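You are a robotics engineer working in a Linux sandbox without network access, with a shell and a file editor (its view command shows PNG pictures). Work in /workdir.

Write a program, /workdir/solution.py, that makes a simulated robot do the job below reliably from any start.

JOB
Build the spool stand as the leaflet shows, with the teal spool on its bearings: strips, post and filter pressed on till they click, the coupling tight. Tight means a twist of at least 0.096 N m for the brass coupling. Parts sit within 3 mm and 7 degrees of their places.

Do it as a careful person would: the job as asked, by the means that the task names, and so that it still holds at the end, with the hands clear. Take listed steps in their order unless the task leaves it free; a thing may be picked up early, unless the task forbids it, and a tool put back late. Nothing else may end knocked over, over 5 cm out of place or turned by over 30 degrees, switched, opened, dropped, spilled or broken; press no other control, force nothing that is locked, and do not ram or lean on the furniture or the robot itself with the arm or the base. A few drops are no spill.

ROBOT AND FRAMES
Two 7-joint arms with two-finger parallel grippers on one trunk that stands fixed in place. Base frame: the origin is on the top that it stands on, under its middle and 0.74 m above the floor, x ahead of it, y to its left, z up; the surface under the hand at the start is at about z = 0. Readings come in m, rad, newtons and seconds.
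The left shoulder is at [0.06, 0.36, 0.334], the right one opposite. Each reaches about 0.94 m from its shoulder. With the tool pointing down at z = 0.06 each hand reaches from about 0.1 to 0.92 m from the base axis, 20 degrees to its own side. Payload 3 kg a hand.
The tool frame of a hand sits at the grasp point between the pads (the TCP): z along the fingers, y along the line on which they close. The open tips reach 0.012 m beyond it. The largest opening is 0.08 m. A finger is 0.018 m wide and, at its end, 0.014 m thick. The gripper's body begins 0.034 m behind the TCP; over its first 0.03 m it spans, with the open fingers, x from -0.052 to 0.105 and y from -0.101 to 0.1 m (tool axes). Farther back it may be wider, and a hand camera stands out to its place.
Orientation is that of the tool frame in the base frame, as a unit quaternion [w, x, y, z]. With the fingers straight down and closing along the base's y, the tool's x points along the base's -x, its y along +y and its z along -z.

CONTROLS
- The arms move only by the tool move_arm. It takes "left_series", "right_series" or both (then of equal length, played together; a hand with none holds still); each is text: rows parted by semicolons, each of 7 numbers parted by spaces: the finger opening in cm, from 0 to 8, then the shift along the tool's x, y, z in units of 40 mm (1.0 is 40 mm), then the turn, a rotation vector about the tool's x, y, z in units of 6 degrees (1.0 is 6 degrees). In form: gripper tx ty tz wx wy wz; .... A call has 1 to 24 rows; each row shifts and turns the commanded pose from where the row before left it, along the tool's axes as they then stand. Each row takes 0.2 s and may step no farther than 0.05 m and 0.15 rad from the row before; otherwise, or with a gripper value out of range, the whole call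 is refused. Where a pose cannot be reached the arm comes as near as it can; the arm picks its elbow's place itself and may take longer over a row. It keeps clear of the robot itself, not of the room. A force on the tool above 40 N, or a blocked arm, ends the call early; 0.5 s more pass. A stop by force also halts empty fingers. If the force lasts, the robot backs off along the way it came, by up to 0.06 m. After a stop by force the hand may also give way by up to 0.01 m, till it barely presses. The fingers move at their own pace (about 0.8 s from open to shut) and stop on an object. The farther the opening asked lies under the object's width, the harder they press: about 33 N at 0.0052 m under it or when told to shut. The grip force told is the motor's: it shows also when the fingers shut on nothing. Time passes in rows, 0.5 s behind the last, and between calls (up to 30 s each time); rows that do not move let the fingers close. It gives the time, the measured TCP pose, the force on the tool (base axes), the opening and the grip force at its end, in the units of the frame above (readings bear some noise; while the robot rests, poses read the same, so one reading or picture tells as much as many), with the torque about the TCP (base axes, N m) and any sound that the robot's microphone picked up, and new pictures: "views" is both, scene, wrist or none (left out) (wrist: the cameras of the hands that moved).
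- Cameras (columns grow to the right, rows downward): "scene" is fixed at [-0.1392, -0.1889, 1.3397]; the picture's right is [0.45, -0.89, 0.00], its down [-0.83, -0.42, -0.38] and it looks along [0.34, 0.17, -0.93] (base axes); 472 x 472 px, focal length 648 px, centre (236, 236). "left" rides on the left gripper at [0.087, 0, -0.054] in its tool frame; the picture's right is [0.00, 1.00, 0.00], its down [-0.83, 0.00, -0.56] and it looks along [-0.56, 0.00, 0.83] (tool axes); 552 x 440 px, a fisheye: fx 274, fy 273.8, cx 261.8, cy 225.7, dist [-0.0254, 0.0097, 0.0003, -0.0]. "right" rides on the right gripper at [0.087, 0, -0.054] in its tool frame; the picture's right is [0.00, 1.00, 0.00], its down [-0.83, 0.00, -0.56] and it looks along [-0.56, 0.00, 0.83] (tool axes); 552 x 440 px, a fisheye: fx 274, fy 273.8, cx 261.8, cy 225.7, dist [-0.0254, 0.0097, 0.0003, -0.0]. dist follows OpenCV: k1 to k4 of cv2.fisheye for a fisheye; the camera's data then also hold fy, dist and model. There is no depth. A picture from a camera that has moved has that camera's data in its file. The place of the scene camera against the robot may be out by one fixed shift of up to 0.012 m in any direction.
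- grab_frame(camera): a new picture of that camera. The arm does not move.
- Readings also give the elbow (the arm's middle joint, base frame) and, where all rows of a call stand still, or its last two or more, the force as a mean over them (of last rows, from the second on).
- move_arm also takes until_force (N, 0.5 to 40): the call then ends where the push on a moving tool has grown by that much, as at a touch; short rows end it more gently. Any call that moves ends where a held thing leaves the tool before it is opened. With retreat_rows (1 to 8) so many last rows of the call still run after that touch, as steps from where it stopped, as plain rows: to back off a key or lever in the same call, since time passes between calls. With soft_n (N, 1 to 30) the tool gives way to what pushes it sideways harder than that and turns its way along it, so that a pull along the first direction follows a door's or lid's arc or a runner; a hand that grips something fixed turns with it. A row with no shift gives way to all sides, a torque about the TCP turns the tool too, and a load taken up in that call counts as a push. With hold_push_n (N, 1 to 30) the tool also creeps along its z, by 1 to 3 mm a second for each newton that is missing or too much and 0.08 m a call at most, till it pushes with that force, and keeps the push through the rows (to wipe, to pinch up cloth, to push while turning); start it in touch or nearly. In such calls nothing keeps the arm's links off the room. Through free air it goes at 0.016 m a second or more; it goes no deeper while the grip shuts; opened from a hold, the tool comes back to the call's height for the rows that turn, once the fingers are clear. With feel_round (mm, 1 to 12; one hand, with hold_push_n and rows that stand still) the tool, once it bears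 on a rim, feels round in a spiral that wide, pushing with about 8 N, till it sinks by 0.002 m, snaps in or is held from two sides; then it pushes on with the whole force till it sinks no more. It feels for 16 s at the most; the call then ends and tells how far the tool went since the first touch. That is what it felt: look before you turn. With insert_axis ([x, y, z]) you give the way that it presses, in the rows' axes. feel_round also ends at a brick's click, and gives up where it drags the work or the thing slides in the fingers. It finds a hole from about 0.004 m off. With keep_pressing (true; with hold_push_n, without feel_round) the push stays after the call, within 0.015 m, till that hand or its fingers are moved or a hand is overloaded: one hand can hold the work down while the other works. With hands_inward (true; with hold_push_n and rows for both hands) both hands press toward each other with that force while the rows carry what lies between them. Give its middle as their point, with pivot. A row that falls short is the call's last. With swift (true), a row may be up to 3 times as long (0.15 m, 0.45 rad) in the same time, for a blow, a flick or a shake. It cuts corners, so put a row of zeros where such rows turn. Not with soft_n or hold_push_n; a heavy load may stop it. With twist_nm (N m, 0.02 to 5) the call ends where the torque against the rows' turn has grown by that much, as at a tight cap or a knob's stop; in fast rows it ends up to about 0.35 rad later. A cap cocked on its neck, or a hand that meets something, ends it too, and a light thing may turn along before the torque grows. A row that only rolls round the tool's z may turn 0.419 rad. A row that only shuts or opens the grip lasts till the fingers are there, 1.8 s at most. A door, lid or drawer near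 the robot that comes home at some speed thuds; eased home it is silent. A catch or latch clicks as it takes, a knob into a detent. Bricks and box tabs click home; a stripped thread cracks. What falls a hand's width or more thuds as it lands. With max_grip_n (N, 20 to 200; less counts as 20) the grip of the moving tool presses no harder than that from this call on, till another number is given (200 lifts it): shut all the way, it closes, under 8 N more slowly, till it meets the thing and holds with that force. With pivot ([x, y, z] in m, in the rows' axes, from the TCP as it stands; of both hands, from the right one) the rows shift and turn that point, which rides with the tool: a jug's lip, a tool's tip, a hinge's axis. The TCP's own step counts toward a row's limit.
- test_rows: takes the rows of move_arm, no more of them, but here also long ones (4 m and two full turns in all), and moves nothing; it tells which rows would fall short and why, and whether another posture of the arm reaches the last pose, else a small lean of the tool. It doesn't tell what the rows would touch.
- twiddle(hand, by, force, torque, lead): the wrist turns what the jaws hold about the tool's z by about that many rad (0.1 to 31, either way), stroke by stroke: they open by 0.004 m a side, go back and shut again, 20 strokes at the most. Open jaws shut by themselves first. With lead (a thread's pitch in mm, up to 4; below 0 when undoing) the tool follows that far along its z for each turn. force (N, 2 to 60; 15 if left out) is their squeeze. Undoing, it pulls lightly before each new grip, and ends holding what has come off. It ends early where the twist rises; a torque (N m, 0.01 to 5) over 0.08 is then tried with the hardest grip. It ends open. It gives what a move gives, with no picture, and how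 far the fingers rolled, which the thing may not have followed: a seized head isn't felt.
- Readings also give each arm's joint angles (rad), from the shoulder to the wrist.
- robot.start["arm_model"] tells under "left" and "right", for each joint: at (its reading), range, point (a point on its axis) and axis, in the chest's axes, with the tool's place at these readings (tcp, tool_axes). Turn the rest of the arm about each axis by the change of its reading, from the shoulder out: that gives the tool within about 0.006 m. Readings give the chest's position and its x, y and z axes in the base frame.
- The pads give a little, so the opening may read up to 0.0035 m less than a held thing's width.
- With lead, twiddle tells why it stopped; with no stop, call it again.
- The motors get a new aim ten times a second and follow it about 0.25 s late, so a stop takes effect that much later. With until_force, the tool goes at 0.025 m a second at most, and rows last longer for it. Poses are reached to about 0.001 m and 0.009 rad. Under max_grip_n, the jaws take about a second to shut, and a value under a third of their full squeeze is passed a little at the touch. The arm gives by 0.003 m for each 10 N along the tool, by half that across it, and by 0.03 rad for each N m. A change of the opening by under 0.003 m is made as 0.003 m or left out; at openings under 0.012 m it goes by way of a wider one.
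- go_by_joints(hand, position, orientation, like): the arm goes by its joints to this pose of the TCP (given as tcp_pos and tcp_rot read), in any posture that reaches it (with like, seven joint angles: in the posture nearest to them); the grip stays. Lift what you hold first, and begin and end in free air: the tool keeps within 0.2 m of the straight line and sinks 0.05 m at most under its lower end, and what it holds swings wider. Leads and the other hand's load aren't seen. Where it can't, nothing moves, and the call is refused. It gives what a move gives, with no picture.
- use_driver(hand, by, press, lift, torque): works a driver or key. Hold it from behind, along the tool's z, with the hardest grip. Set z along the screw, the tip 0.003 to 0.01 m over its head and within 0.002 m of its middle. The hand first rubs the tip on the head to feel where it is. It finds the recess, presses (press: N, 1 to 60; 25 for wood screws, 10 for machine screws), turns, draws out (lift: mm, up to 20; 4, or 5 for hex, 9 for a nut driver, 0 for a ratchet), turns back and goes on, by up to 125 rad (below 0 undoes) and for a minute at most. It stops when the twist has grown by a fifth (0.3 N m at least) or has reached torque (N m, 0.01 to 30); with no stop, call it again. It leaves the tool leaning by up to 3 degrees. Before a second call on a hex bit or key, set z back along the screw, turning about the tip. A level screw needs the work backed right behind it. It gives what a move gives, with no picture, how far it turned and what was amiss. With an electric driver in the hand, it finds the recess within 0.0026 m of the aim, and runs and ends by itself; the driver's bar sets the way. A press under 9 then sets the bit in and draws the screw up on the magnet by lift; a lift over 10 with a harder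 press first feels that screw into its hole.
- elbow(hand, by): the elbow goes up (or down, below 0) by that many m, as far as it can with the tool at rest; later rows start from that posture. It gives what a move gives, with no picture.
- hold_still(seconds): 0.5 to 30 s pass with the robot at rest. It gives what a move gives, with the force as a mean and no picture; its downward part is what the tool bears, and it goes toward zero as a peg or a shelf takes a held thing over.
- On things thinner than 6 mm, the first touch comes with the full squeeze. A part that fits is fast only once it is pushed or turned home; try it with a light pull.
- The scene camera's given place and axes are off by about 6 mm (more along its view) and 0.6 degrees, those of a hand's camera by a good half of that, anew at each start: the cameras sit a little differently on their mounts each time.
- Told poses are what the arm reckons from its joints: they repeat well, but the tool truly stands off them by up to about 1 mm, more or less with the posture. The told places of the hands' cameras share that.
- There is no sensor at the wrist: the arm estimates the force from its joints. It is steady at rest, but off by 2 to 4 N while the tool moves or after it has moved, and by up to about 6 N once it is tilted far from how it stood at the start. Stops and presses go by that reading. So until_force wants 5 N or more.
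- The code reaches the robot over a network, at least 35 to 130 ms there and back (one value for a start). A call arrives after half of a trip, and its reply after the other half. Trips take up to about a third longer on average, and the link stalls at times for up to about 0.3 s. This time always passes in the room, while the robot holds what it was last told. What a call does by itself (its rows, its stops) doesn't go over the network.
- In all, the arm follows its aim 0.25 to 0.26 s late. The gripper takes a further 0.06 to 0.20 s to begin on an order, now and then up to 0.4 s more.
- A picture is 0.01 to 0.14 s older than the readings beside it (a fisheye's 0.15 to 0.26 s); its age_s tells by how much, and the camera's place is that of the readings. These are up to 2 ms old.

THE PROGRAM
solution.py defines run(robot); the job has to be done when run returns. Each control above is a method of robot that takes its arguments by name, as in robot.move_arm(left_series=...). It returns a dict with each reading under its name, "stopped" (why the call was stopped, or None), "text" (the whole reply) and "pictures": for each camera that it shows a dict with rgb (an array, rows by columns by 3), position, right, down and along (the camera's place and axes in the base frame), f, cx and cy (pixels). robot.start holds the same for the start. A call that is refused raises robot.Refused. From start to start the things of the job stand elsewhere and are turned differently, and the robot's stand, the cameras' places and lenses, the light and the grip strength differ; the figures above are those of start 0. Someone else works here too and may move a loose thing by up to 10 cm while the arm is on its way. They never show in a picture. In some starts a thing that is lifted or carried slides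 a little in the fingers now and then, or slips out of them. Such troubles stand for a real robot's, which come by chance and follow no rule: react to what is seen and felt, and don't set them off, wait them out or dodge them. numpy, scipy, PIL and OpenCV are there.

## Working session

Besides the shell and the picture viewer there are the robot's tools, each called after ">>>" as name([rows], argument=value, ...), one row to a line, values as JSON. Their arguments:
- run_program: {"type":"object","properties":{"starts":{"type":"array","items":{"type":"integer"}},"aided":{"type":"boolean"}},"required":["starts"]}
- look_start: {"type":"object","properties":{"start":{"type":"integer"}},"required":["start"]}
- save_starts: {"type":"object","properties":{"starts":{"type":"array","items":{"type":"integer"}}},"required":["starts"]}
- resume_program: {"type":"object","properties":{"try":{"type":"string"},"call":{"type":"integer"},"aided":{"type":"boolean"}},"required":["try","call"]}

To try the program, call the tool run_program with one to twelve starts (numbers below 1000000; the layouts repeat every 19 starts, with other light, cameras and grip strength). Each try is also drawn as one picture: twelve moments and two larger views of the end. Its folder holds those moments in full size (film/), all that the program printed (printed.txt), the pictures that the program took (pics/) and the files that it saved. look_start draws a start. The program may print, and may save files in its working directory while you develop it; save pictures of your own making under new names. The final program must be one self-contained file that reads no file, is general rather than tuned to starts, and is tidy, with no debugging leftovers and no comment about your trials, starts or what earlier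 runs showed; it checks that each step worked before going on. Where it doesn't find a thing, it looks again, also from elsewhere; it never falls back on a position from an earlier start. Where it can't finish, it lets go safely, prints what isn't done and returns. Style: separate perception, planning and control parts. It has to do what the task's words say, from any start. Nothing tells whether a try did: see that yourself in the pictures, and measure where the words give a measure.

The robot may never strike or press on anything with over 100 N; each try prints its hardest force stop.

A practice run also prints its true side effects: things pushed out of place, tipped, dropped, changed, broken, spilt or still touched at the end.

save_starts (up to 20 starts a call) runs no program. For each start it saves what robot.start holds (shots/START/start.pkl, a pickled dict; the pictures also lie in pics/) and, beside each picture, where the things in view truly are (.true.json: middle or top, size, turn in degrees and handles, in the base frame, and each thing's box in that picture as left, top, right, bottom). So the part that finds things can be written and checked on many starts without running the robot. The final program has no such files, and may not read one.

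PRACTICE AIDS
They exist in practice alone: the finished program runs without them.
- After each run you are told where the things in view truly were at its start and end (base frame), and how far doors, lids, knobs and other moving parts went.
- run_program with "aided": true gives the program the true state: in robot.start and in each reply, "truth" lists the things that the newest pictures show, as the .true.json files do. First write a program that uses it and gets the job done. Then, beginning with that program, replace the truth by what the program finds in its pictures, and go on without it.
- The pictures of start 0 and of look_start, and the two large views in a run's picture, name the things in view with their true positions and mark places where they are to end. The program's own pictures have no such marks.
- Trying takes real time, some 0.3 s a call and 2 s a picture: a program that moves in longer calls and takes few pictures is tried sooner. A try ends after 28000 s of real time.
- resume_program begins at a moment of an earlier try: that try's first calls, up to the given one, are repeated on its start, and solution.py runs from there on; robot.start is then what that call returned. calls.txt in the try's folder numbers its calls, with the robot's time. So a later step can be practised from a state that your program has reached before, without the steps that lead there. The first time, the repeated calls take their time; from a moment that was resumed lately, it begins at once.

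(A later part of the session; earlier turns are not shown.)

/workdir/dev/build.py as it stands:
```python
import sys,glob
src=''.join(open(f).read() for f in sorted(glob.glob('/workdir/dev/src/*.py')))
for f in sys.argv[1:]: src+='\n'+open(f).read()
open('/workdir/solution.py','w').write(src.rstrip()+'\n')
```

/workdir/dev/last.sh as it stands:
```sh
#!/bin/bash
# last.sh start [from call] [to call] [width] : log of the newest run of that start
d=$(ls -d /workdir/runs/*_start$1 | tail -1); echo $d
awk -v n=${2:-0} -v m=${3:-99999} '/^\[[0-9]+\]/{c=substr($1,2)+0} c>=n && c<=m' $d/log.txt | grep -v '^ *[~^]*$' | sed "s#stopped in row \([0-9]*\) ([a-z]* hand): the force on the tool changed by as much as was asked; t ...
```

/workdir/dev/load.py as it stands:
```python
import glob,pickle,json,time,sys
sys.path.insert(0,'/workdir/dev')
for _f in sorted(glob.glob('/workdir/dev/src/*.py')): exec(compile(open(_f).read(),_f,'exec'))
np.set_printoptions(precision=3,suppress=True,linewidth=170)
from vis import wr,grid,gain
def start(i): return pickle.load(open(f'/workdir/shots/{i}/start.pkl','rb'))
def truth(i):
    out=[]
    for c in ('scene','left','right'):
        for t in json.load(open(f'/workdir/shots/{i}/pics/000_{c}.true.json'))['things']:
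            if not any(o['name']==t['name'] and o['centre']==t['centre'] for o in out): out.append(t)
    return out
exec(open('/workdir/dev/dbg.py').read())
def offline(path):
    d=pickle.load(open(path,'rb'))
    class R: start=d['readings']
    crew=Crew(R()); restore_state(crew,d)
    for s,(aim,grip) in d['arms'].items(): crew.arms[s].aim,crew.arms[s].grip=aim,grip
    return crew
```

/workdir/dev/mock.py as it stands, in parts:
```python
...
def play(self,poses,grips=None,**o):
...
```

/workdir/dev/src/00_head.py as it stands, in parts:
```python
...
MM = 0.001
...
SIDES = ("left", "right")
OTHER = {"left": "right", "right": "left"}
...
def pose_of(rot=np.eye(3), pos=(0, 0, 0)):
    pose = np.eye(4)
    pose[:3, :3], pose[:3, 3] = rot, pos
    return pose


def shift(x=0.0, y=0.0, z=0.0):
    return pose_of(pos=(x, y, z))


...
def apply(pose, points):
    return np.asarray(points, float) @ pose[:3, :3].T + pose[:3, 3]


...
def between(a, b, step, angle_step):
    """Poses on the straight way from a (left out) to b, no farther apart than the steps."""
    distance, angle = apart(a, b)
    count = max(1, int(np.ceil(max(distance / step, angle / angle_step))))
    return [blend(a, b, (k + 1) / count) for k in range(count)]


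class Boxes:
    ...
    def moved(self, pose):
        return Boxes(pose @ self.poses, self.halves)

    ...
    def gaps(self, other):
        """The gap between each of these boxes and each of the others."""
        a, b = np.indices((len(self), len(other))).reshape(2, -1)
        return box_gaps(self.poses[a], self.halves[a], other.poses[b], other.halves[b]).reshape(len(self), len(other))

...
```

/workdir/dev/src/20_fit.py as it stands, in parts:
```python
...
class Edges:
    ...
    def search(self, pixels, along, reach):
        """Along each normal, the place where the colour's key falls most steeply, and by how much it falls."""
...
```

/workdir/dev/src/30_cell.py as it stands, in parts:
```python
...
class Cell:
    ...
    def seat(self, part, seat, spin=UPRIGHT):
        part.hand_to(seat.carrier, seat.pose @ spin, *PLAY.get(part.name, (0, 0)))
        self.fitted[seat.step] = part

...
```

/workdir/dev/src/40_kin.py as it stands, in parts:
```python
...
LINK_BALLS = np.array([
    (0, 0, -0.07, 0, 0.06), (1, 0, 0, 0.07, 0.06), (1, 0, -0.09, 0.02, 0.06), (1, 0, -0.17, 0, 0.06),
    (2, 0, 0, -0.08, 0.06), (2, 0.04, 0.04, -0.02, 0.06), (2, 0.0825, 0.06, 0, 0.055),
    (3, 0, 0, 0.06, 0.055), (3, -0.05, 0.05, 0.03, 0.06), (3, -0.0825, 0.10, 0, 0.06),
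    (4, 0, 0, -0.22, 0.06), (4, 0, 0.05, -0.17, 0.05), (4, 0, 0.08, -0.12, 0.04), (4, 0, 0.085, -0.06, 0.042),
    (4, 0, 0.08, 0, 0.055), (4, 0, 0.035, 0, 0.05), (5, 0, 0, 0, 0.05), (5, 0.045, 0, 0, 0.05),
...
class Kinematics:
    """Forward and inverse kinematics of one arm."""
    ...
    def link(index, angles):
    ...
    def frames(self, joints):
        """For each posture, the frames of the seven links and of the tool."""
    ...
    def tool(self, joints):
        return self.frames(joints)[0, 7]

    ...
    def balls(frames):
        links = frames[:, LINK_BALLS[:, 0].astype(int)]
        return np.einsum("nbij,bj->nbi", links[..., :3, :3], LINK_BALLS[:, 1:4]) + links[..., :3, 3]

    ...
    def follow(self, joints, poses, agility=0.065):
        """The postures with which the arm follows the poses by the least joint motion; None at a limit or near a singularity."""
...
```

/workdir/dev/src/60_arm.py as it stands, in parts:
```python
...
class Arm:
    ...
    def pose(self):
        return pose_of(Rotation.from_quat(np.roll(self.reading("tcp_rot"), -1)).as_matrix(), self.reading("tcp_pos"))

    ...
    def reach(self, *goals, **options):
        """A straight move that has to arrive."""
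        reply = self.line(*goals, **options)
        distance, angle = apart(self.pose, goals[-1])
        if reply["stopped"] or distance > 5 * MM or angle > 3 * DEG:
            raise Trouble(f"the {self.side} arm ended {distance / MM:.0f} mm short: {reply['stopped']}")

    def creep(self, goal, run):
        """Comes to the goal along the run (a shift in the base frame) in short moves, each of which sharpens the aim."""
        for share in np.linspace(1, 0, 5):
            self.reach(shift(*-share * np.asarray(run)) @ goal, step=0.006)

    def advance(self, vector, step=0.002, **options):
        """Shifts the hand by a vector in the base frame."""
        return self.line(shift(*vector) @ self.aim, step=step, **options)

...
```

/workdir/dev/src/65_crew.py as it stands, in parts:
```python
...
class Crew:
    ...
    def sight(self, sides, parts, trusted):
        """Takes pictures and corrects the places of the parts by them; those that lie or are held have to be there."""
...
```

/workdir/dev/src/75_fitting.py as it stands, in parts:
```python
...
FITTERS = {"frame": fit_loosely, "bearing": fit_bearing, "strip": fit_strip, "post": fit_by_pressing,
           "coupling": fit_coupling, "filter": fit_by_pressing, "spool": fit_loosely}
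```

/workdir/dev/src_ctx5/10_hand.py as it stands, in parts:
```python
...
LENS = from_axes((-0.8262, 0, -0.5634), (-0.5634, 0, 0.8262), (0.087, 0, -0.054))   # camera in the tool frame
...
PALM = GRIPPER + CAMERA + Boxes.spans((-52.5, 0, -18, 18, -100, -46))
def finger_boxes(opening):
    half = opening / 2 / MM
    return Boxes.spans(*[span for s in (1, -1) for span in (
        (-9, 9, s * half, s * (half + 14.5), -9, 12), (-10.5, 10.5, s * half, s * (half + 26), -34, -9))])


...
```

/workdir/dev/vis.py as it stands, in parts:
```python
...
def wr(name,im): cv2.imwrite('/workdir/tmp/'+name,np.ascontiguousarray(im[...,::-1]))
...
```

```bash
cd /workdir; cat > /tmp/t.py <<'EOF'
exec(open('/workdir/dev/load.py').read())
R,out=pickle.load(open('/workdir/runs/058_start12/probe.pkl','rb'))
K={s:Kinematics(s,start(12)) for s in SIDES}
T={s:pose_of(Rotation.from_quat(np.roll(R[s+'_tcp_rot'],-1)).as_matrix(),R[s+'_tcp_pos']) for s in SIDES}
for side,poses,t in out:
    m=re.search(r'\(row (\d+): ([^;]*);',t); k=int(m[1])-1 if m else 23
    P=poses[k]; o=OTHER[side]
    H={s:PALM+finger_boxes(R[s+'_gripper_width']) for s in SIDES}
    G=H[side].moved(P).gaps(H[o].moved(T[o])); i,j=np.unravel_index(G.argmin(),G.shape)
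    q=K[side].follow(np.array(R[side+'_joint angles']),between(T[side],poses[0],.02,.1)+poses[1:k+1],0)
    if q is None: continue
    a=K[side].balls(K[side].frames(q[-1]))[0]; b=K[o].balls(K[o].frames(np.array(R[o+'_joint angles'])))[0]
    g=(np.linalg.norm(a[:,None]-b,axis=-1)-LINK_BALLS[:,4:]-LINK_BALLS[:,4])
    print(side[0],k,(m[2][-9:] if m else 'ok'),f'hand {G.min()/MM:.0f} {i},{j} ball {g.min()/MM:.0f}',*map(int,np.unravel_index(g.argmin(),g.shape)),f'tcp {np.linalg.norm(P[:3,3]-T[o][:3,3])/MM:.0f}',end=' | ' )
EOF
python3 /tmp/t.py
```

```text
l 23 ok hand -3 0,0 ball 28 16 19 tcp 90 | l 23 ok hand -20 5,1 ball 31 20 20 tcp 93 | l 23 ok hand -33 1,1 ball 8 17 19 tcp 66 | l 21 other arm hand -34 5,1 ball -10 20 20 tcp 74 | l 11 other arm hand -46 5,2 ball -17 20 20 tcp 43 | l 23 ok hand 63 5,5 ball 57 16 19 tcp 157 | l 23 ok hand -47 1,1 ball -10 16 19 tcp 52 | l 23 ok hand -41 1,1 ball -4 16 19 tcp 71 | l 23 ok hand 5 2,1 ball 54 17 19 tcp 131 | l 23 ok hand 4 0,1 ball 43 16 18 tcp 109 | l 23 ok hand -12 2,0 ball 24 16 19 tcp 104 | l 23 ok hand 2 2,0 ball 25 18 19 tcp 129 | l 23 ok hand -29 0,1 ball 46 20 20 tcp 93 | l 23 ok hand -41 0,1 ball 45 16 18 tcp 78 | l 23 ok hand 35 5,0 ball 53 16 19 tcp 136 | l 23 ok hand -19 1,2 ball 30 16 19 tcp 125 | l 23 ok hand 14 5,0 ball 34 16 19 tcp 98 | l 23 ok hand -20 0,1 ball 66 16 18 tcp 110 | l 23 ok hand 56 5,5 ball 62 16 19 tcp 152 | l 23 ok hand 19 5,2 ball 45 16 19 tcp 95 | l 17 other arm hand 25 1,5 ball 10 10 18 tcp 184 | l 23 ok hand -41 5,0 ball 40 20 20 tcp 86 | l 23 ok hand -25 2,1 ball 32 16 19 tcp 86 | l 23 ok hand -8 0,0 ball 2 16 19 tcp 81 | l 23 ok hand -21 0,0 ball 18 16 19 tcp 100 | l 23 ok hand 24 2,5 ball 33 16 19 tcp 115 | l 18 other arm hand -5 2,0 ball 20 19 20 tcp 119 | l 19 other arm hand -18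 5,2 ball -29 18 18 tcp 107 | l 23 ok hand -25 5,2 ball 13 20 20 tcp 69 | r 15 other arm hand 46 1,2 ball 67 19 16 tcp 146 | r 14 other arm hand 37 1,2 ball 54 19 16 tcp 159 | r 16 other arm hand 68 5,5 ball 57 18 16 tcp 167 | r 0 other arm hand 46 1,5 ball 68 18 17 tcp 228 | r 10 other arm hand 45 5,5 ball 70 19 16 tcp 141 | r 20 other arm hand 17 5,5 ball 58 20 20 tcp 106 | r 5 other arm hand 70 5,5 ball 57 18 16 tcp 196 | r 19 other arm hand 34 5,5 ball 34 19 16 tcp 133 | r 8 other arm hand 19 1,5 ball 66 18 16 tcp 151 | r 6 other arm hand 67 2,5 ball 66 18 16 tcp 175 | r 17 other arm hand 42 5,5 ball 56 20 16 tcp 128 | r 10 other arm hand -9 1,5 ball 70 18 16 tcp 137 | r 17 other arm hand 17 1,2 ball 49 18 16 tcp 131 | r 13 other arm hand 44 5,7 ball 26 18 20 tcp 185 | r 13 other arm hand 63 1,5 ball 55 18 16 tcp 192 | r 13 other arm hand 58 5,5 ball 64 18 16 tcp 156 | r 16 other arm hand 61 5,5 ball 55 18 16 tcp 185 | r 6 other arm hand 80 1,5 ball 67 18 16 tcp 226 | r 23 ok hand 13 1,2 ball 66 19 16 tcp 140 | 
```

```bash
cd /workdir; cat > /tmp/t.py <<'EOF'
exec(open('/workdir/dev/load.py').read())
R,out=pickle.load(open('/workdir/runs/058_start12/probe.pkl','rb'))
K={s:Kinematics(s,start(12)) for s in SIDES}
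T={s:pose_of(Rotation.from_quat(np.roll(R[s+'_tcp_rot'],-1)).as_matrix(),R[s+'_tcp_pos']) for s in SIDES}
def skel(K,q):
    f=K.frames(q)[0]; P={}
    e,w,j7,t=f[3,:3,3],f[5,:3,3],f[6,:3,3],f[7,:3,3]
    for u in np.linspace(0,1,9): P[f'fore{u:.2f}']=e+(w-e)*u
    P['w7']=(w+j7)/2
    for u in np.linspace(0,1,9): P[f'tool{u*207:.0f}']=j7+(t-j7)*u
    for u in np.linspace(0,1,5)[1:-1]: P[f'wt{u:.2f}']=w+(t-w)*u
    P['cam']=(f[7]@LENS)[:3,3]
    for s in (1,-1): P[f'palm{s}']=apply(f[7],(0,s*.08,-.07))
    for i,b in enumerate(K.balls(f[None])[0]): P[f'b{i}']=b
    return P
D=[];L=[];S=[]
for side,poses,t in out:
    m=re.search(r'\(row (\d+): ([^;]*);',t); k=int(m[1])-1 if m else 23; o=OTHER[side]
    q=K[side].follow(np.array(R[side+'_joint angles']),between(T[side],poses[0],.02,.1)+poses[1:k+1],0)
    if q is None or k==0: continue
    B=skel(K[o],np.array(R[o+'_joint angles'])); names=list(B); b=np.array(list(B.values()))
    for j,lab in ((-1,bool(m)),(-2,False)):
        a=np.array(list(skel(K[side],q[j]).values())); D.append(np.linalg.norm(a[:,None]-b,axis=-1)); L.append(lab); S.append(side)
D=np.array(D);L=np.array(L);S=np.array(S)
for sel,tag in ((S=='right','right'),(S=='left','left'),(S==S,'both')):
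    thr=D[sel&~L].min(0); hit=(D[sel&L]<thr+.003).sum(0)
    print(tag,(sel&L).sum(),[(names[i],names[j],int(hit[i,j]),round(thr[i,j]*1000)) for i,j in zip(*np.unravel_index(np.argsort(-hit,None)[:7],hit.shape))])
EOF
python3 /tmp/t.py; dev/last.sh 15 316 318 330 | head; sed -n '/^\[13[6-9]\]/p;/^\[14[01]\]/p' runs/057_start12/log.txt | sed 's/  */ /g' | cut -c1-120
```

```text
right 17 [('b19', 'b18', 6, 212), ('tool0', 'b18', 6, 209), ('tool52', 'b18', 5, 225), ('tool26', 'b18', 5, 216), ('tool0', 'b17', 5, 174), ('tool26', 'wt0.50', 4, 150), ('tool52', 'palm-1', 4, 180)]
left 5 [('tool0', 'tool78', 4, 119), ('tool0', 'wt0.50', 4, 170), ('tool0', 'b20', 4, 117), ('b19', 'wt0.50', 4, 163), ('b18', 'tool52', 4, 131), ('b20', 'b1', 3, 484), ('b20', 'b12', 3, 302)]
both 22 [('tool26', 'wt0.50', 6, 150), ('b18', 'tool52', 5, 131), ('b19', 'cam', 4, 201), ('w7', 'b12', 4, 260), ('tool26', 'b14', 4, 201), ('tool52', 'b14', 4, 205), ('tool52', 'wt0.75', 4, 142)]
/workdir/runs/057_start15
[316] t=381.1 move r [221.6 24.1 133.6] F [-1.2 0.5 3.3] w27.7 g0 
[317] t=382.2 move l [354.2 -21.1 189.1] F [1.2 0.9 -1.5] w31.7 g0 
[317] REFUSED go_by_joints go_by_joints was refused: it found no way there; nothing moved {'hand': 'left', 'position': array([0.265, -0.097, 0.207]), 'orientation': array([-0.022, 0.958, -0.272, -0.092]), 'like': array([-0.261, 1.254, 1.632, 2.158, -1.085, 1.484, -1.827])} [array([-0.56, 1.27, 1.63, 2.28, -1.2 , 1.44, -1.8]), ar
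[318] t=384.6 move l [326.4 -48.5 194.8] F [1.6 0.6 -0.7] w31.7 g0 left hand out of reach, approached as far as the arm can: row 3 (row 3: the arm would meet the other arm; short by 0.02 m and 0.035 rad)
[318] TROUBLE the left arm ended 79 mm short: None @ reach:1762<swing:1802<make_way:1892<clear_the_way:1903<travel:1919<go_and_look:1943<look_at:2023
[318] >> back_off
[318] CHECKPOINT 0318
[318] >> review
[318] >> look_at 
[138] fit base 0.99 n405 [-0.09 -0.31 0.04]mm [-0.01 0.01 0.01]deg
[138] fit frame 0.78 n265 [0.07 0.16 0.04]mm [-0.01 -0.34 0.06]deg
[138] tools l[ 0.28 -0.39 -0.37]mm [-0. -0.02 -0.04]deg
[138] err base[-0.6 0.2 -0.5] frame[-0.2 -0.4 -0.6]
[138] fit frame 0.82 n266 [-0.06 0. 0.69]mm [0.2 1. 0.11]deg
[138] tools
[138] >> do_step ('frame', -1)
[138] CHECKPOINT 0138
[138] >> pick_up frame right tilt45 c0.3
[139] t=174.2 move r [281.3 -26.5 104.6] F [ 1.8 -1.6 -1.3] w56.8 g0 {'max_grip_n': 200} 
[140] t=174.9 move r [281.5 -26.1 114.2] F [ 0.2 -1. -0.1] w56.8 g0 right hand out of reach, approached as far as the ar
[141] t=176.1 move l [400.2 66.3 190. ] F [-0.6 -1.6 0.6] w40.0 g0 
```

```bash
cd /workdir; cat >> /tmp/t.py <<'EOF'
print()
Q=[]
for side,poses,t in out:
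    m=re.search(r'\(row (\d+): ([^;]*);',t)
    if side=='right' and m and int(m[1])>1:
        k=int(m[1])-1; q=K[side].follow(np.array(R[side+'_joint angles']),between(T[side],poses[0],.02,.1)+poses[1:k+1],0)[-1]
        Q.append(skel(K[side],q)); print(k,(Q[-1]['tool207']/MM).round(),(Q[-1]['tool0']/MM).round(),(Q[-1]['fore1.00']/MM).round(),q.round(1),re.findall(r'short: row ([\d, ]*)\(',t)[0].count(',')+1+k)
for n in ('fore0.00','fore0.50','fore1.00','tool0','tool104','tool207','cam'): print(n,(skel(K['left'],np.array(R['left_joint angles']))[n]/MM).round(),end=' ')
EOF
python3 /tmp/t.py | tail -19
```

```text
right 17 [('b19', 'b18', 6, 212), ('tool0', 'b18', 6, 209), ('tool52', 'b18', 5, 225), ('tool26', 'b18', 5, 216), ('tool0', 'b17', 5, 174), ('tool26', 'wt0.50', 4, 150), ('tool52', 'palm-1', 4, 180)]
left 5 [('tool0', 'tool78', 4, 119), ('tool0', 'wt0.50', 4, 170), ('tool0', 'b20', 4, 117), ('b19', 'wt0.50', 4, 163), ('b18', 'tool52', 4, 131), ('b20', 'b1', 3, 484), ('b20', 'b12', 3, 302)]
both 22 [('tool26', 'wt0.50', 6, 150), ('b18', 'tool52', 5, 131), ('b19', 'cam', 4, 201), ('w7', 'b12', 4, 260), ('tool26', 'b14', 4, 201), ('tool52', 'b14', 4, 205), ('tool52', 'wt0.75', 4, 142)]

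15 [285. -23. 120.] [286. -24. 327.] [237. -97. 326.] [ 0.8  0.   0.2  2.7 -0.   0.4  1. ] 24
14 [258.  -4. 131.] [262.   6. 337.] [221. -71. 342.] [ 0.8  0.   0.3  2.7 -0.   0.5  1.4] 24
16 [261. -25. 105.] [262.  -2. 311.] [227. -82. 320.] [ 0.8  0.1  0.2  2.7 -0.2  0.5  1. ] 24Traceback (most recent call last):
  File "/tmp/t.py", line 33, in <module>
    k=int(m[1])-1; q=K[side].follow(np.array(R[side+'_joint angles']),between(T[side],poses[0],.02,.1)+poses[1:k+1],0)[-1]
                     ~~~~~~~~~~~~~~~~~~~~~~~~~~~~~~~~~~~~~~~~~~~~~~~~~~~~~~~~~~~~~~~~~~~~~~~~~~~~~~~~~~~~~~~~~~~~~~~~~^^^^
TypeError: 'NoneType' object is not subscriptable
```

```bash
cd /workdir; sed -i 's/,0)\[-1\]$/,0)\n        if q is None: continue\n        q=q[-1]/' /tmp/t.py; python3 /tmp/t.py | tail -18
```

```text
15 [285. -23. 120.] [286. -24. 327.] [237. -97. 326.] [ 0.8  0.   0.2  2.7 -0.   0.4  1. ] 24
14 [258.  -4. 131.] [262.   6. 337.] [221. -71. 342.] [ 0.8  0.   0.3  2.7 -0.   0.5  1.4] 24
16 [261. -25. 105.] [262.  -2. 311.] [227. -82. 320.] [ 0.8  0.1  0.2  2.7 -0.2  0.5  1. ] 24
10 [281.  -9. 129.] [315. -40. 331.] [240. -85. 337.] [0.8 0.  0.2 2.7 0.5 0.5 0.3] 24
20 [315.   9.  90.] [328. -36. 292.] [245. -63. 291.] [0.9 0.2 0.1 2.6 0.7 0.2 0.1] 24
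5 [239. -35.  70.] [289. -23. 271.] [227. -83. 290.] [0.8 0.2 0.2 2.7 0.3 0.5 0.6] 24
19 [275.  24. 127.] [248.  50. 331.] [233. -36. 340.] [ 0.8  0.1  0.2  2.6 -0.4  0.6  0.5] 24
8 [282. -26. 100.] [300. -30. 306.] [240. -94. 311.] [0.8 0.1 0.2 2.7 0.2 0.4 1.1] 24
6 [270. -51. 117.] [309. -36. 320.] [248. -98. 336.] [ 0.8  0.   0.1  2.7  0.2  0.6 -0.5] 24
17 [291.  12. 156.] [254.  11. 360.] [234. -75. 355.] [ 0.8 -0.   0.2  2.7 -0.4  0.4  0.5] 24
10 [328. -49.  99.] [322. -42. 306.] [ 274. -116.  307.] [ 0.7  0.1  0.1  2.7 -0.2  0.4  1.5] 24
17 [298. -14.  98.] [261.  13. 300.] [256. -74. 311.] [ 0.7  0.1  0.3  2.6 -0.6  0.5  2. ] 24
13 [335. -92.  46.] [424. -44. 226.] [364. -91. 269.] [0.6 0.4 0.1 2.4 0.1 0.9 0.1] 24
13 [274. -76.  87.] [274. -18. 285.] [246. -98. 309.] [ 0.8  0.1  0.2  2.7 -0.3  0.6  1.2] 24
13 [295. -48. 113.] [301. -30. 319.] [ 253. -103.  327.] [ 0.8  0.   0.1  2.7 -0.1  0.5  0.3] 24
16 [244. -12.  55.] [281. -12. 259.] [218. -72. 271.] [0.9 0.2 0.2 2.7 0.3 0.4 0.6] 24
6 [210. -52. 141.] [292. -35. 330.] [230. -89. 362.] [ 0.8 -0.1  0.2  2.7  0.4  0.9  0.8] 24
fore0.00 [167. 283. 633.] fore0.50 [263. 204. 481.] fore1.00 [359. 126. 328.] tool0 [443. 103. 315.] tool104 [422.  84. 215.] tool207 [400.  66. 115.] cam [476. 129. 144.] 
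```

```bash
cd /workdir; ls runs/058_start12/film | head -3; cat > /tmp/t.py <<'EOF'
exec(open('/workdir/dev/load.py').read())
ims=[]
for i in (12,3):
    st=start(i); P=st['pictures']['scene']; im=np.ascontiguousarray(cv2.resize(np.asarray(P['rgb']),None,fx=1.5,fy=1.5))
    for s in SIDES:
        K=Kinematics(s,st); print(K.signs)
        for b,r in zip(K.balls(K.frames(np.array(st[s+'_joint angles'])))[0],LINK_BALLS[:,4]):
            d=b-P['position']; z=d@P['along']; cv2.circle(im,(int(1.5*(P['cx']+P['f']*d@P['right']/z)),int(1.5*(P['cy']+P['f']*d@P['down']/z))),int(1.5*P['f']*r/z),(255,0,0),1)
    ims.append(im)
wr('a.png',np.hstack(ims))
EOF
python3 /tmp/t.py
```

```text
00_0s.png
01_13s.png
02_25s.png
[-1.  1. -1. -1. -1. -1. -1.]
[ 1.  1.  1. -1.  1. -1.  1.]
[-1.  1. -1. -1. -1. -1. -1.]
[ 1.  1.  1. -1.  1. -1.  1.]
```

View /workdir/tmp/a.png

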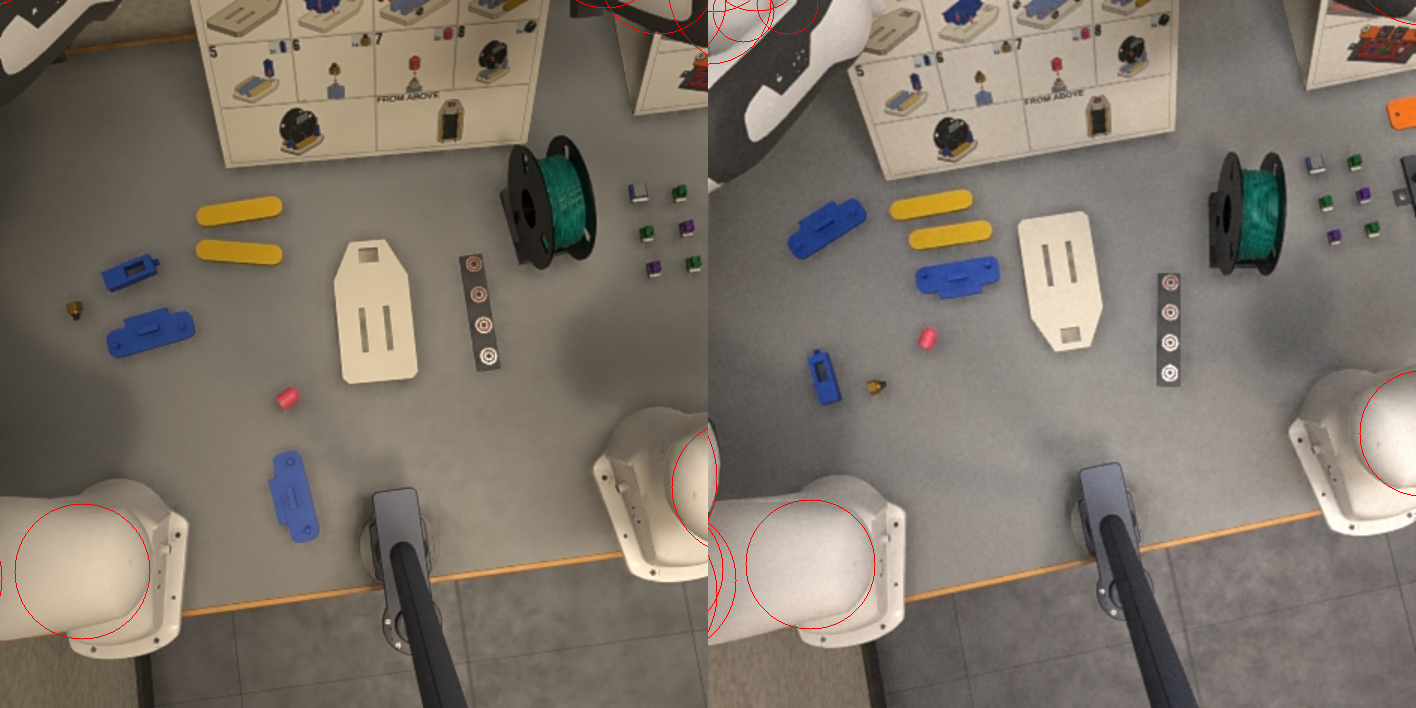

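```bash
cd /workdir; cat > dev/x_bear.py <<'EOF'
def snap(crew,name):
    r=crew.link.robot.grab_frame(camera='scene'); pickle.dump((r['pictures']['scene'],{s:a.joints for s,a in crew.arms.items()}),open(f'scene_{name}.pkl','wb'))
def fit_bearing(job):
    arm=job.arm; snap(job.crew,'a')
    arm.reach(job.tool(0, 30, 19), step=0.012); job.sight(); res=[]
    for mode,dx,dy in [(0,0,0),(1,0,0),(0,0,-1),(0,1,0),(0,-1,0),(0,0,1),(1,0,-1.2),(1,1.2,0),(1,-1.2,0),(1,0,1.2),(0,0,-1.8),(1,0,0),(0,0,0)]:
        outward=job.seat.carrier.pose()[:3, 2]
        arm.reach(job.tool(z=22), step=0.01); job.sight(); job.sight()
        pin=job.seat.at()[:3,3]; F=job.seat.carrier.pose()
        if mode==0:
            arm.creep(job.tool(dx,dy,15.8), -0.006 * outward)
            arm.advance(-0.0065 * outward, step=0.001)
        else:
            arm.creep(job.tool(dx,dy,15.8), -0.006 * outward)
            a=arm.aim; t=np.linspace(0,1,37)[1:]; r=1.2*np.minimum(1,np.minimum(t*8,(1-t)*8))
            arm.play([shift(*F[:3,:3]@np.array([ri*np.cos(ti*6*np.pi),ri*np.sin(ti*6*np.pi),-6.5*ti])*MM)@a for ri,ti in zip(r,t)])
        at=F[:3,:3].T@(arm.pose-job.tool())[:3,3]/MM
        job.sight(); d=F[:3,:3].T@(pin-job.seat.at()[:3,3])/MM
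        print(mode,dx,dy,'hand',at.round(1),'pin moved',d.round(1))
        arm.advance(0.012 * outward)
    snap(job.crew,'b')
    raise SystemError('end')
FITTERS['bearing']=fit_bearing
EOF
python3 dev/build.py dev/harness.py dev/x_bear.py
```

```text
(no output)
```

>>> resume_program(try="057_start12", call=290)

```text
start 12: the program ran to its end; ended at 586 s after 246 calls; force stops 0; side effects: rs bearing is still touched; picture: runs/059_start12/film.png
truly, at the start (base frame, m): white stand base middle [0.309, -0.011, 0.007], turned -92.0 degrees; blue side frame middle [0.077, 0.128, 0.012], turned -173.0 degrees; blue side frame middle [0.322, 0.292, 0.012], turned 99.0 degrees; ball bearing middle [0.226, -0.153, 0.015], turned -90.0 degrees; ball bearing middle [0.268, -0.153, 0.015], turned -90.0 degrees; ball bearing middle [0.31, -0.153, 0.015], turned -90.0 degrees; ball bearing middle [0.352, -0.152, 0.015], turned -90.0 degrees; teal filament spool middle [0.402, -0.247, 0.084], turned 6.0 degrees; yellow cover strip middle [0.413, 0.16, 0.005], turned -102.0 degrees; yellow cover strip middle [0.471, 0.153, 0.005], turned -88.0 degrees; blue guide post middle [0.404, 0.306, 0.01], turned 16.0 degrees; brass coupling middle [0.36, 0.388, 0.009], turned -175.0 degrees; pink dust filter middle [0.207, 0.116, 0.011], turned -59.0 degrees; leaflet middle [0.623, -0.049, 0.133], turned -93.0 degrees; grey spool chock middle [0.402, -0.247, 0.011], turned -84.0 degrees; blue radio module middle [0.425, -0.395, 0.007], turned -90.0 degrees
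truly, at the end (base frame, m): white stand base middle [0.303, 0.03, 0.007], turned -78.0 degrees; blue side frame middle [0.272, 0.049, 0.027], turned -168.0 degrees; blue side frame middle [0.283, 0.001, 0.027], turned 12.0 degrees; ball bearing middle [0.226, -0.153, 0.015], turned -90.0 degrees; ball bearing middle [0.268, -0.153, 0.015], turned -90.0 degrees; ball bearing middle [0.31, -0.153, 0.015], turned -90.0 degrees; ball bearing middle [0.332, -0.014, 0.038], turned -170.0 degrees; teal filament spool middle [0.402, -0.247, 0.084], turned 6.0 degrees; yellow cover strip middle [0.413, 0.16, 0.005], turned -102.0 degrees; yellow cover strip middle [0.471, 0.153, 0.005], turned -88.0 degrees; blue guide post middle [0.404, 0.306, 0.01], turned 16.0 degrees; brass coupling middle [0.36, 0.388, 0.009], turned -175.0 degrees; pink dust filter middle [0.207, 0.116, 0.011], turned -59.0 degrees; grey bearing holder middle [0.289, -0.153, 0.008], turned -90.0 degrees; grey spool chock middle [0.402, -0.247, 0.011], turned -84.0 degrees; leaflet middle [0.623, -0.049, 0.133], turned -93.0 degrees
0 0 0 hand [0.5 0.1 9.6] pin moved [-0.4 -0.1  4.7]
1 0 0 hand [-0.  -0.2  9.2] pin moved [ 0.3 -0.   5.3]
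0 0 -1 hand [ 0.1 -0.9  9.1] pin moved [-1.3 -1.1  5.8]
0 1 0 hand [ 1.2 -0.2  9.2] pin moved [-0.9 -1.1  5.5]
0 -1 0 hand [-0.6  0.1  9.2] pin moved [ 0.4 -0.   4.8]
0 0 1 hand [-0.1  0.8  9.1] pin moved [ 0.  -0.  -0.1]
1 0 -1.2 hand [ 0.6 -0.2  9.6] pin moved [-0.5 -0.3  5. ]
1 1.2 0 hand [ 1.3  0.  10.1] pin moved [-1.4  0.2  1.8]
1 -1.2 0 hand [-1.4 -0.4 10. ] pin moved [ 1.  -0.3  4.2]
1 0 1.2 hand [0.1 1.2 9.6] pin moved [-0.1 -0.5  0.9]
0 0 -1.8 hand [-0.7 -2.1 10.1] pin moved [-0.8 -0.9  4.4]
1 0 0 hand [-0.1 -0.1  9.3] pin moved [-0.   0.2  1.8]
0 0 0 hand [-0.5 -0.1  9.4] pin moved [ 0.2 -0.2  4.2]
crashed: SystemError('end')
done 2 calls 534
```

```bash
cd /workdir; grep -B1 -h 'tools$' runs/057_start1[25]/log.txt runs/056*/log.txt | grep "fit frame" | head; cat > /tmp/t.py <<'EOF'
exec(open('/workdir/dev/load.py').read())
ims=[]
for n in 'a':
  for flip in (1,-1):
    P,Q=pickle.load(open(f'/workdir/runs/059_start12/scene_{n}.pkl','rb')); im=np.ascontiguousarray(cv2.resize(np.asarray(P['rgb']),None,fx=1.6,fy=1.6))
    for s in SIDES:
        K=Kinematics(s,start(12)); B=LINK_BALLS.copy()
        if flip<0: LINK_BALLS[LINK_BALLS[:,0]==4,2]*=-1
        for b,r in zip(K.balls(K.frames(Q[s]))[0],LINK_BALLS[:,4]):
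            d=b-P['position']; z=d@P['along']; cv2.circle(im,(int(1.6*(P['cx']+P['f']*d@P['right']/z)),int(1.6*(P['cy']+P['f']*d@P['down']/z))),int(1.6*P['f']*r/z),(255,0,0),1)
        LINK_BALLS[:]=B
    ims.append(im)
wr('a.png',np.hstack(ims))
EOF
python3 /tmp/t.py; cat dev/src/16_kit.py | head -50
```

```text
[138]    fit frame 0.82 n266 [-0.06  0.    0.69]mm [0.2  1.   0.11]deg
[243]    fit frame 0.88 n287 [0.01 0.02 0.45]mm [ 0.13 -0.67  0.01]deg
[185]    fit frame 0.91 n222 [ 0.   -0.    0.36]mm [ 0.21 -0.63  0.  ]deg
[114]    fit frame 0.84 n267 [-0.    0.01  0.37]mm [0.01 0.34 0.01]deg
[162]    fit frame 0.76 n261 [ 0.64  0.14 -0.04]mm [-0.01  0.02 -0.11]deg
# The kit, in millimetres. The base's origin is under its middle, with y towards its nose. A frame's origin is on
# its back between the pins, with y towards its top edge; a strip's is on its face with the holes. The other parts
# have z along their axis, from the end that goes on first.
BASE_TOP, SLOT_X, SLOT_Y, SOCKET_Y = 14.0, 16.5, -26.0, 76.0
PIN_X, PIN_TOP, PLATE, SHOULDER, RIB_TOP = 45.2, 23.8, 8.0, 23.5, 18.0
POST_TOP = 67.8

BASE_OUTLINE = np.array([(42, -96), (50, -88), (50, 44), (24, 96), (-24, 96), (-50, 44), (-50, -88), (-42, -96)], float)
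BASE_HOLES = [oblong(x - 4.4, x + 4.4, SLOT_Y - 30.4, SLOT_Y + 30.4) for x in (SLOT_X, -SLOT_X)]
BASE_HOLES.append(oblong(-13.4, 13.4, SOCKET_Y - 10.4, SOCKET_Y + 10.4))
BASE = Shape([(prism(BASE_OUTLINE, 0, BASE_TOP), None)], Boxes.spans((-50, 50, -96, 62, 0, 14), (-38, 38, 62, 96, 0, 14)),
             [(outline, BASE_TOP, 1, "white") for outline in [BASE_OUTLINE] + [hole[::-1] for hole in BASE_HOLES]], 3.0)

FRAME = Shape([(prism(oblong(-59, 59, -SHOULDER, 13.5, 11.5), 0, PLATE), "blue"), (prism(oblong(-30, 30, -35, -20), 0, PLATE), "blue"),
               (prism(oblong(-14.4, 14.4, -13.5, -5.9), 4, RIB_TOP), "blue")]
              + [(layers(ring(3.8, x), 4, ring(3.8, x), 22.2, ring(3.1, x), PIN_TOP), "blue") for x in (PIN_X, -PIN_X)]
              + [(prism(ring(5.3, x), 4, 9.5), "blue") for x in (PIN_X, -PIN_X)],
              Boxes.spans((-59, 59, -23.5, 13.5, 0, 8), (-30, 30, -35, -23, 0, 8), (-14, 14, -13.5, -5.5, 8, 18),
                          (41.5, 49.5, -4, 4, 8, 24), (-49.5, -41.5, -4, 4, 8, 24)))

STRIP = Shape([(prism(np.vstack([ring(14, 45), ring(14, -45)]), 0, 9), "yellow")], Boxes.spans((-59, 59, -14, 14, 0, 9)))

SEAL = [(outline, z, np.sign(z), "red") for outline in (ring(8.7), ring(5.9, corners=20)[::-1]) for z in (3.5, -3.5)]
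BEARING = Shape([(prism(ring(11), -3.5, 3.5), None)], Boxes.spans((-11, 11, -11, 11, -3.5, 3.5)), SEAL)

POST = Shape([(prism(oblong(-13, 13, -10, 10), 0, POST_TOP), "blue"), (layers(ring(4), 60, ring(4), 75.5, ring(3), 77), "blue")],
             Boxes.spans((-13, 13, -10, 10, 0, POST_TOP), (-4, 4, -4, 4, POST_TOP, 77)), spacing=2.0)

COUPLING = Shape([(prism(ring(9 / np.cos(np.pi / 6), corners=6), 0, 12), "brass"), (prism(ring(7.5), 6, 16), "brass"),
                  (prism(ring(4), 10, 23), "black")], Boxes.spans((-10.4, 10.4, -9, 9, 0, 16), (-4, 4, -4, 4, 16, 23)), spacing=1.2)

FILTER = Shape([(layers(ring(11), 0, ring(11), 22, ring(5), 28), "pink")], Boxes.spans((-11, 11, -11, 11, 0, 28)), spacing=1.8)


SPOOL = Shape([(prism(ring(80, corners=72), z, z + 3), "black") for z in (-28, 25)] + [(prism(ring(62, corners=48), -25, 25), "teal")],
              Boxes([turn(z=k * np.pi / 6) for k in range(6)], [(0.08, 0.0215, 0.028)] * 6), spacing=6.0)

LEAFLET_SLOPE = np.arctan2(265, 186)
LEAFLET = Shape([(prism(oblong(-210, 210, 0, 324), -1, 0), None)], Boxes.spans((-210, 210, 0, 324, -200, 2)),
                [(oblong(-210, 210, 0, 324), 0, 1, "white")], 8.0)


class Kind:
    """A sort of part: how many the kit has, its shape and colour, and the ways in which it can lie (the usual one first)."""

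    def __init__(self, name, count, shape, colour, *attitudes):
        self.name, self.count, self.shape, self.colour = name, count, shape, colour
        self.rests = [self.resting(attitude) for attitude in attitudes]

    def resting(self, attitude):
```

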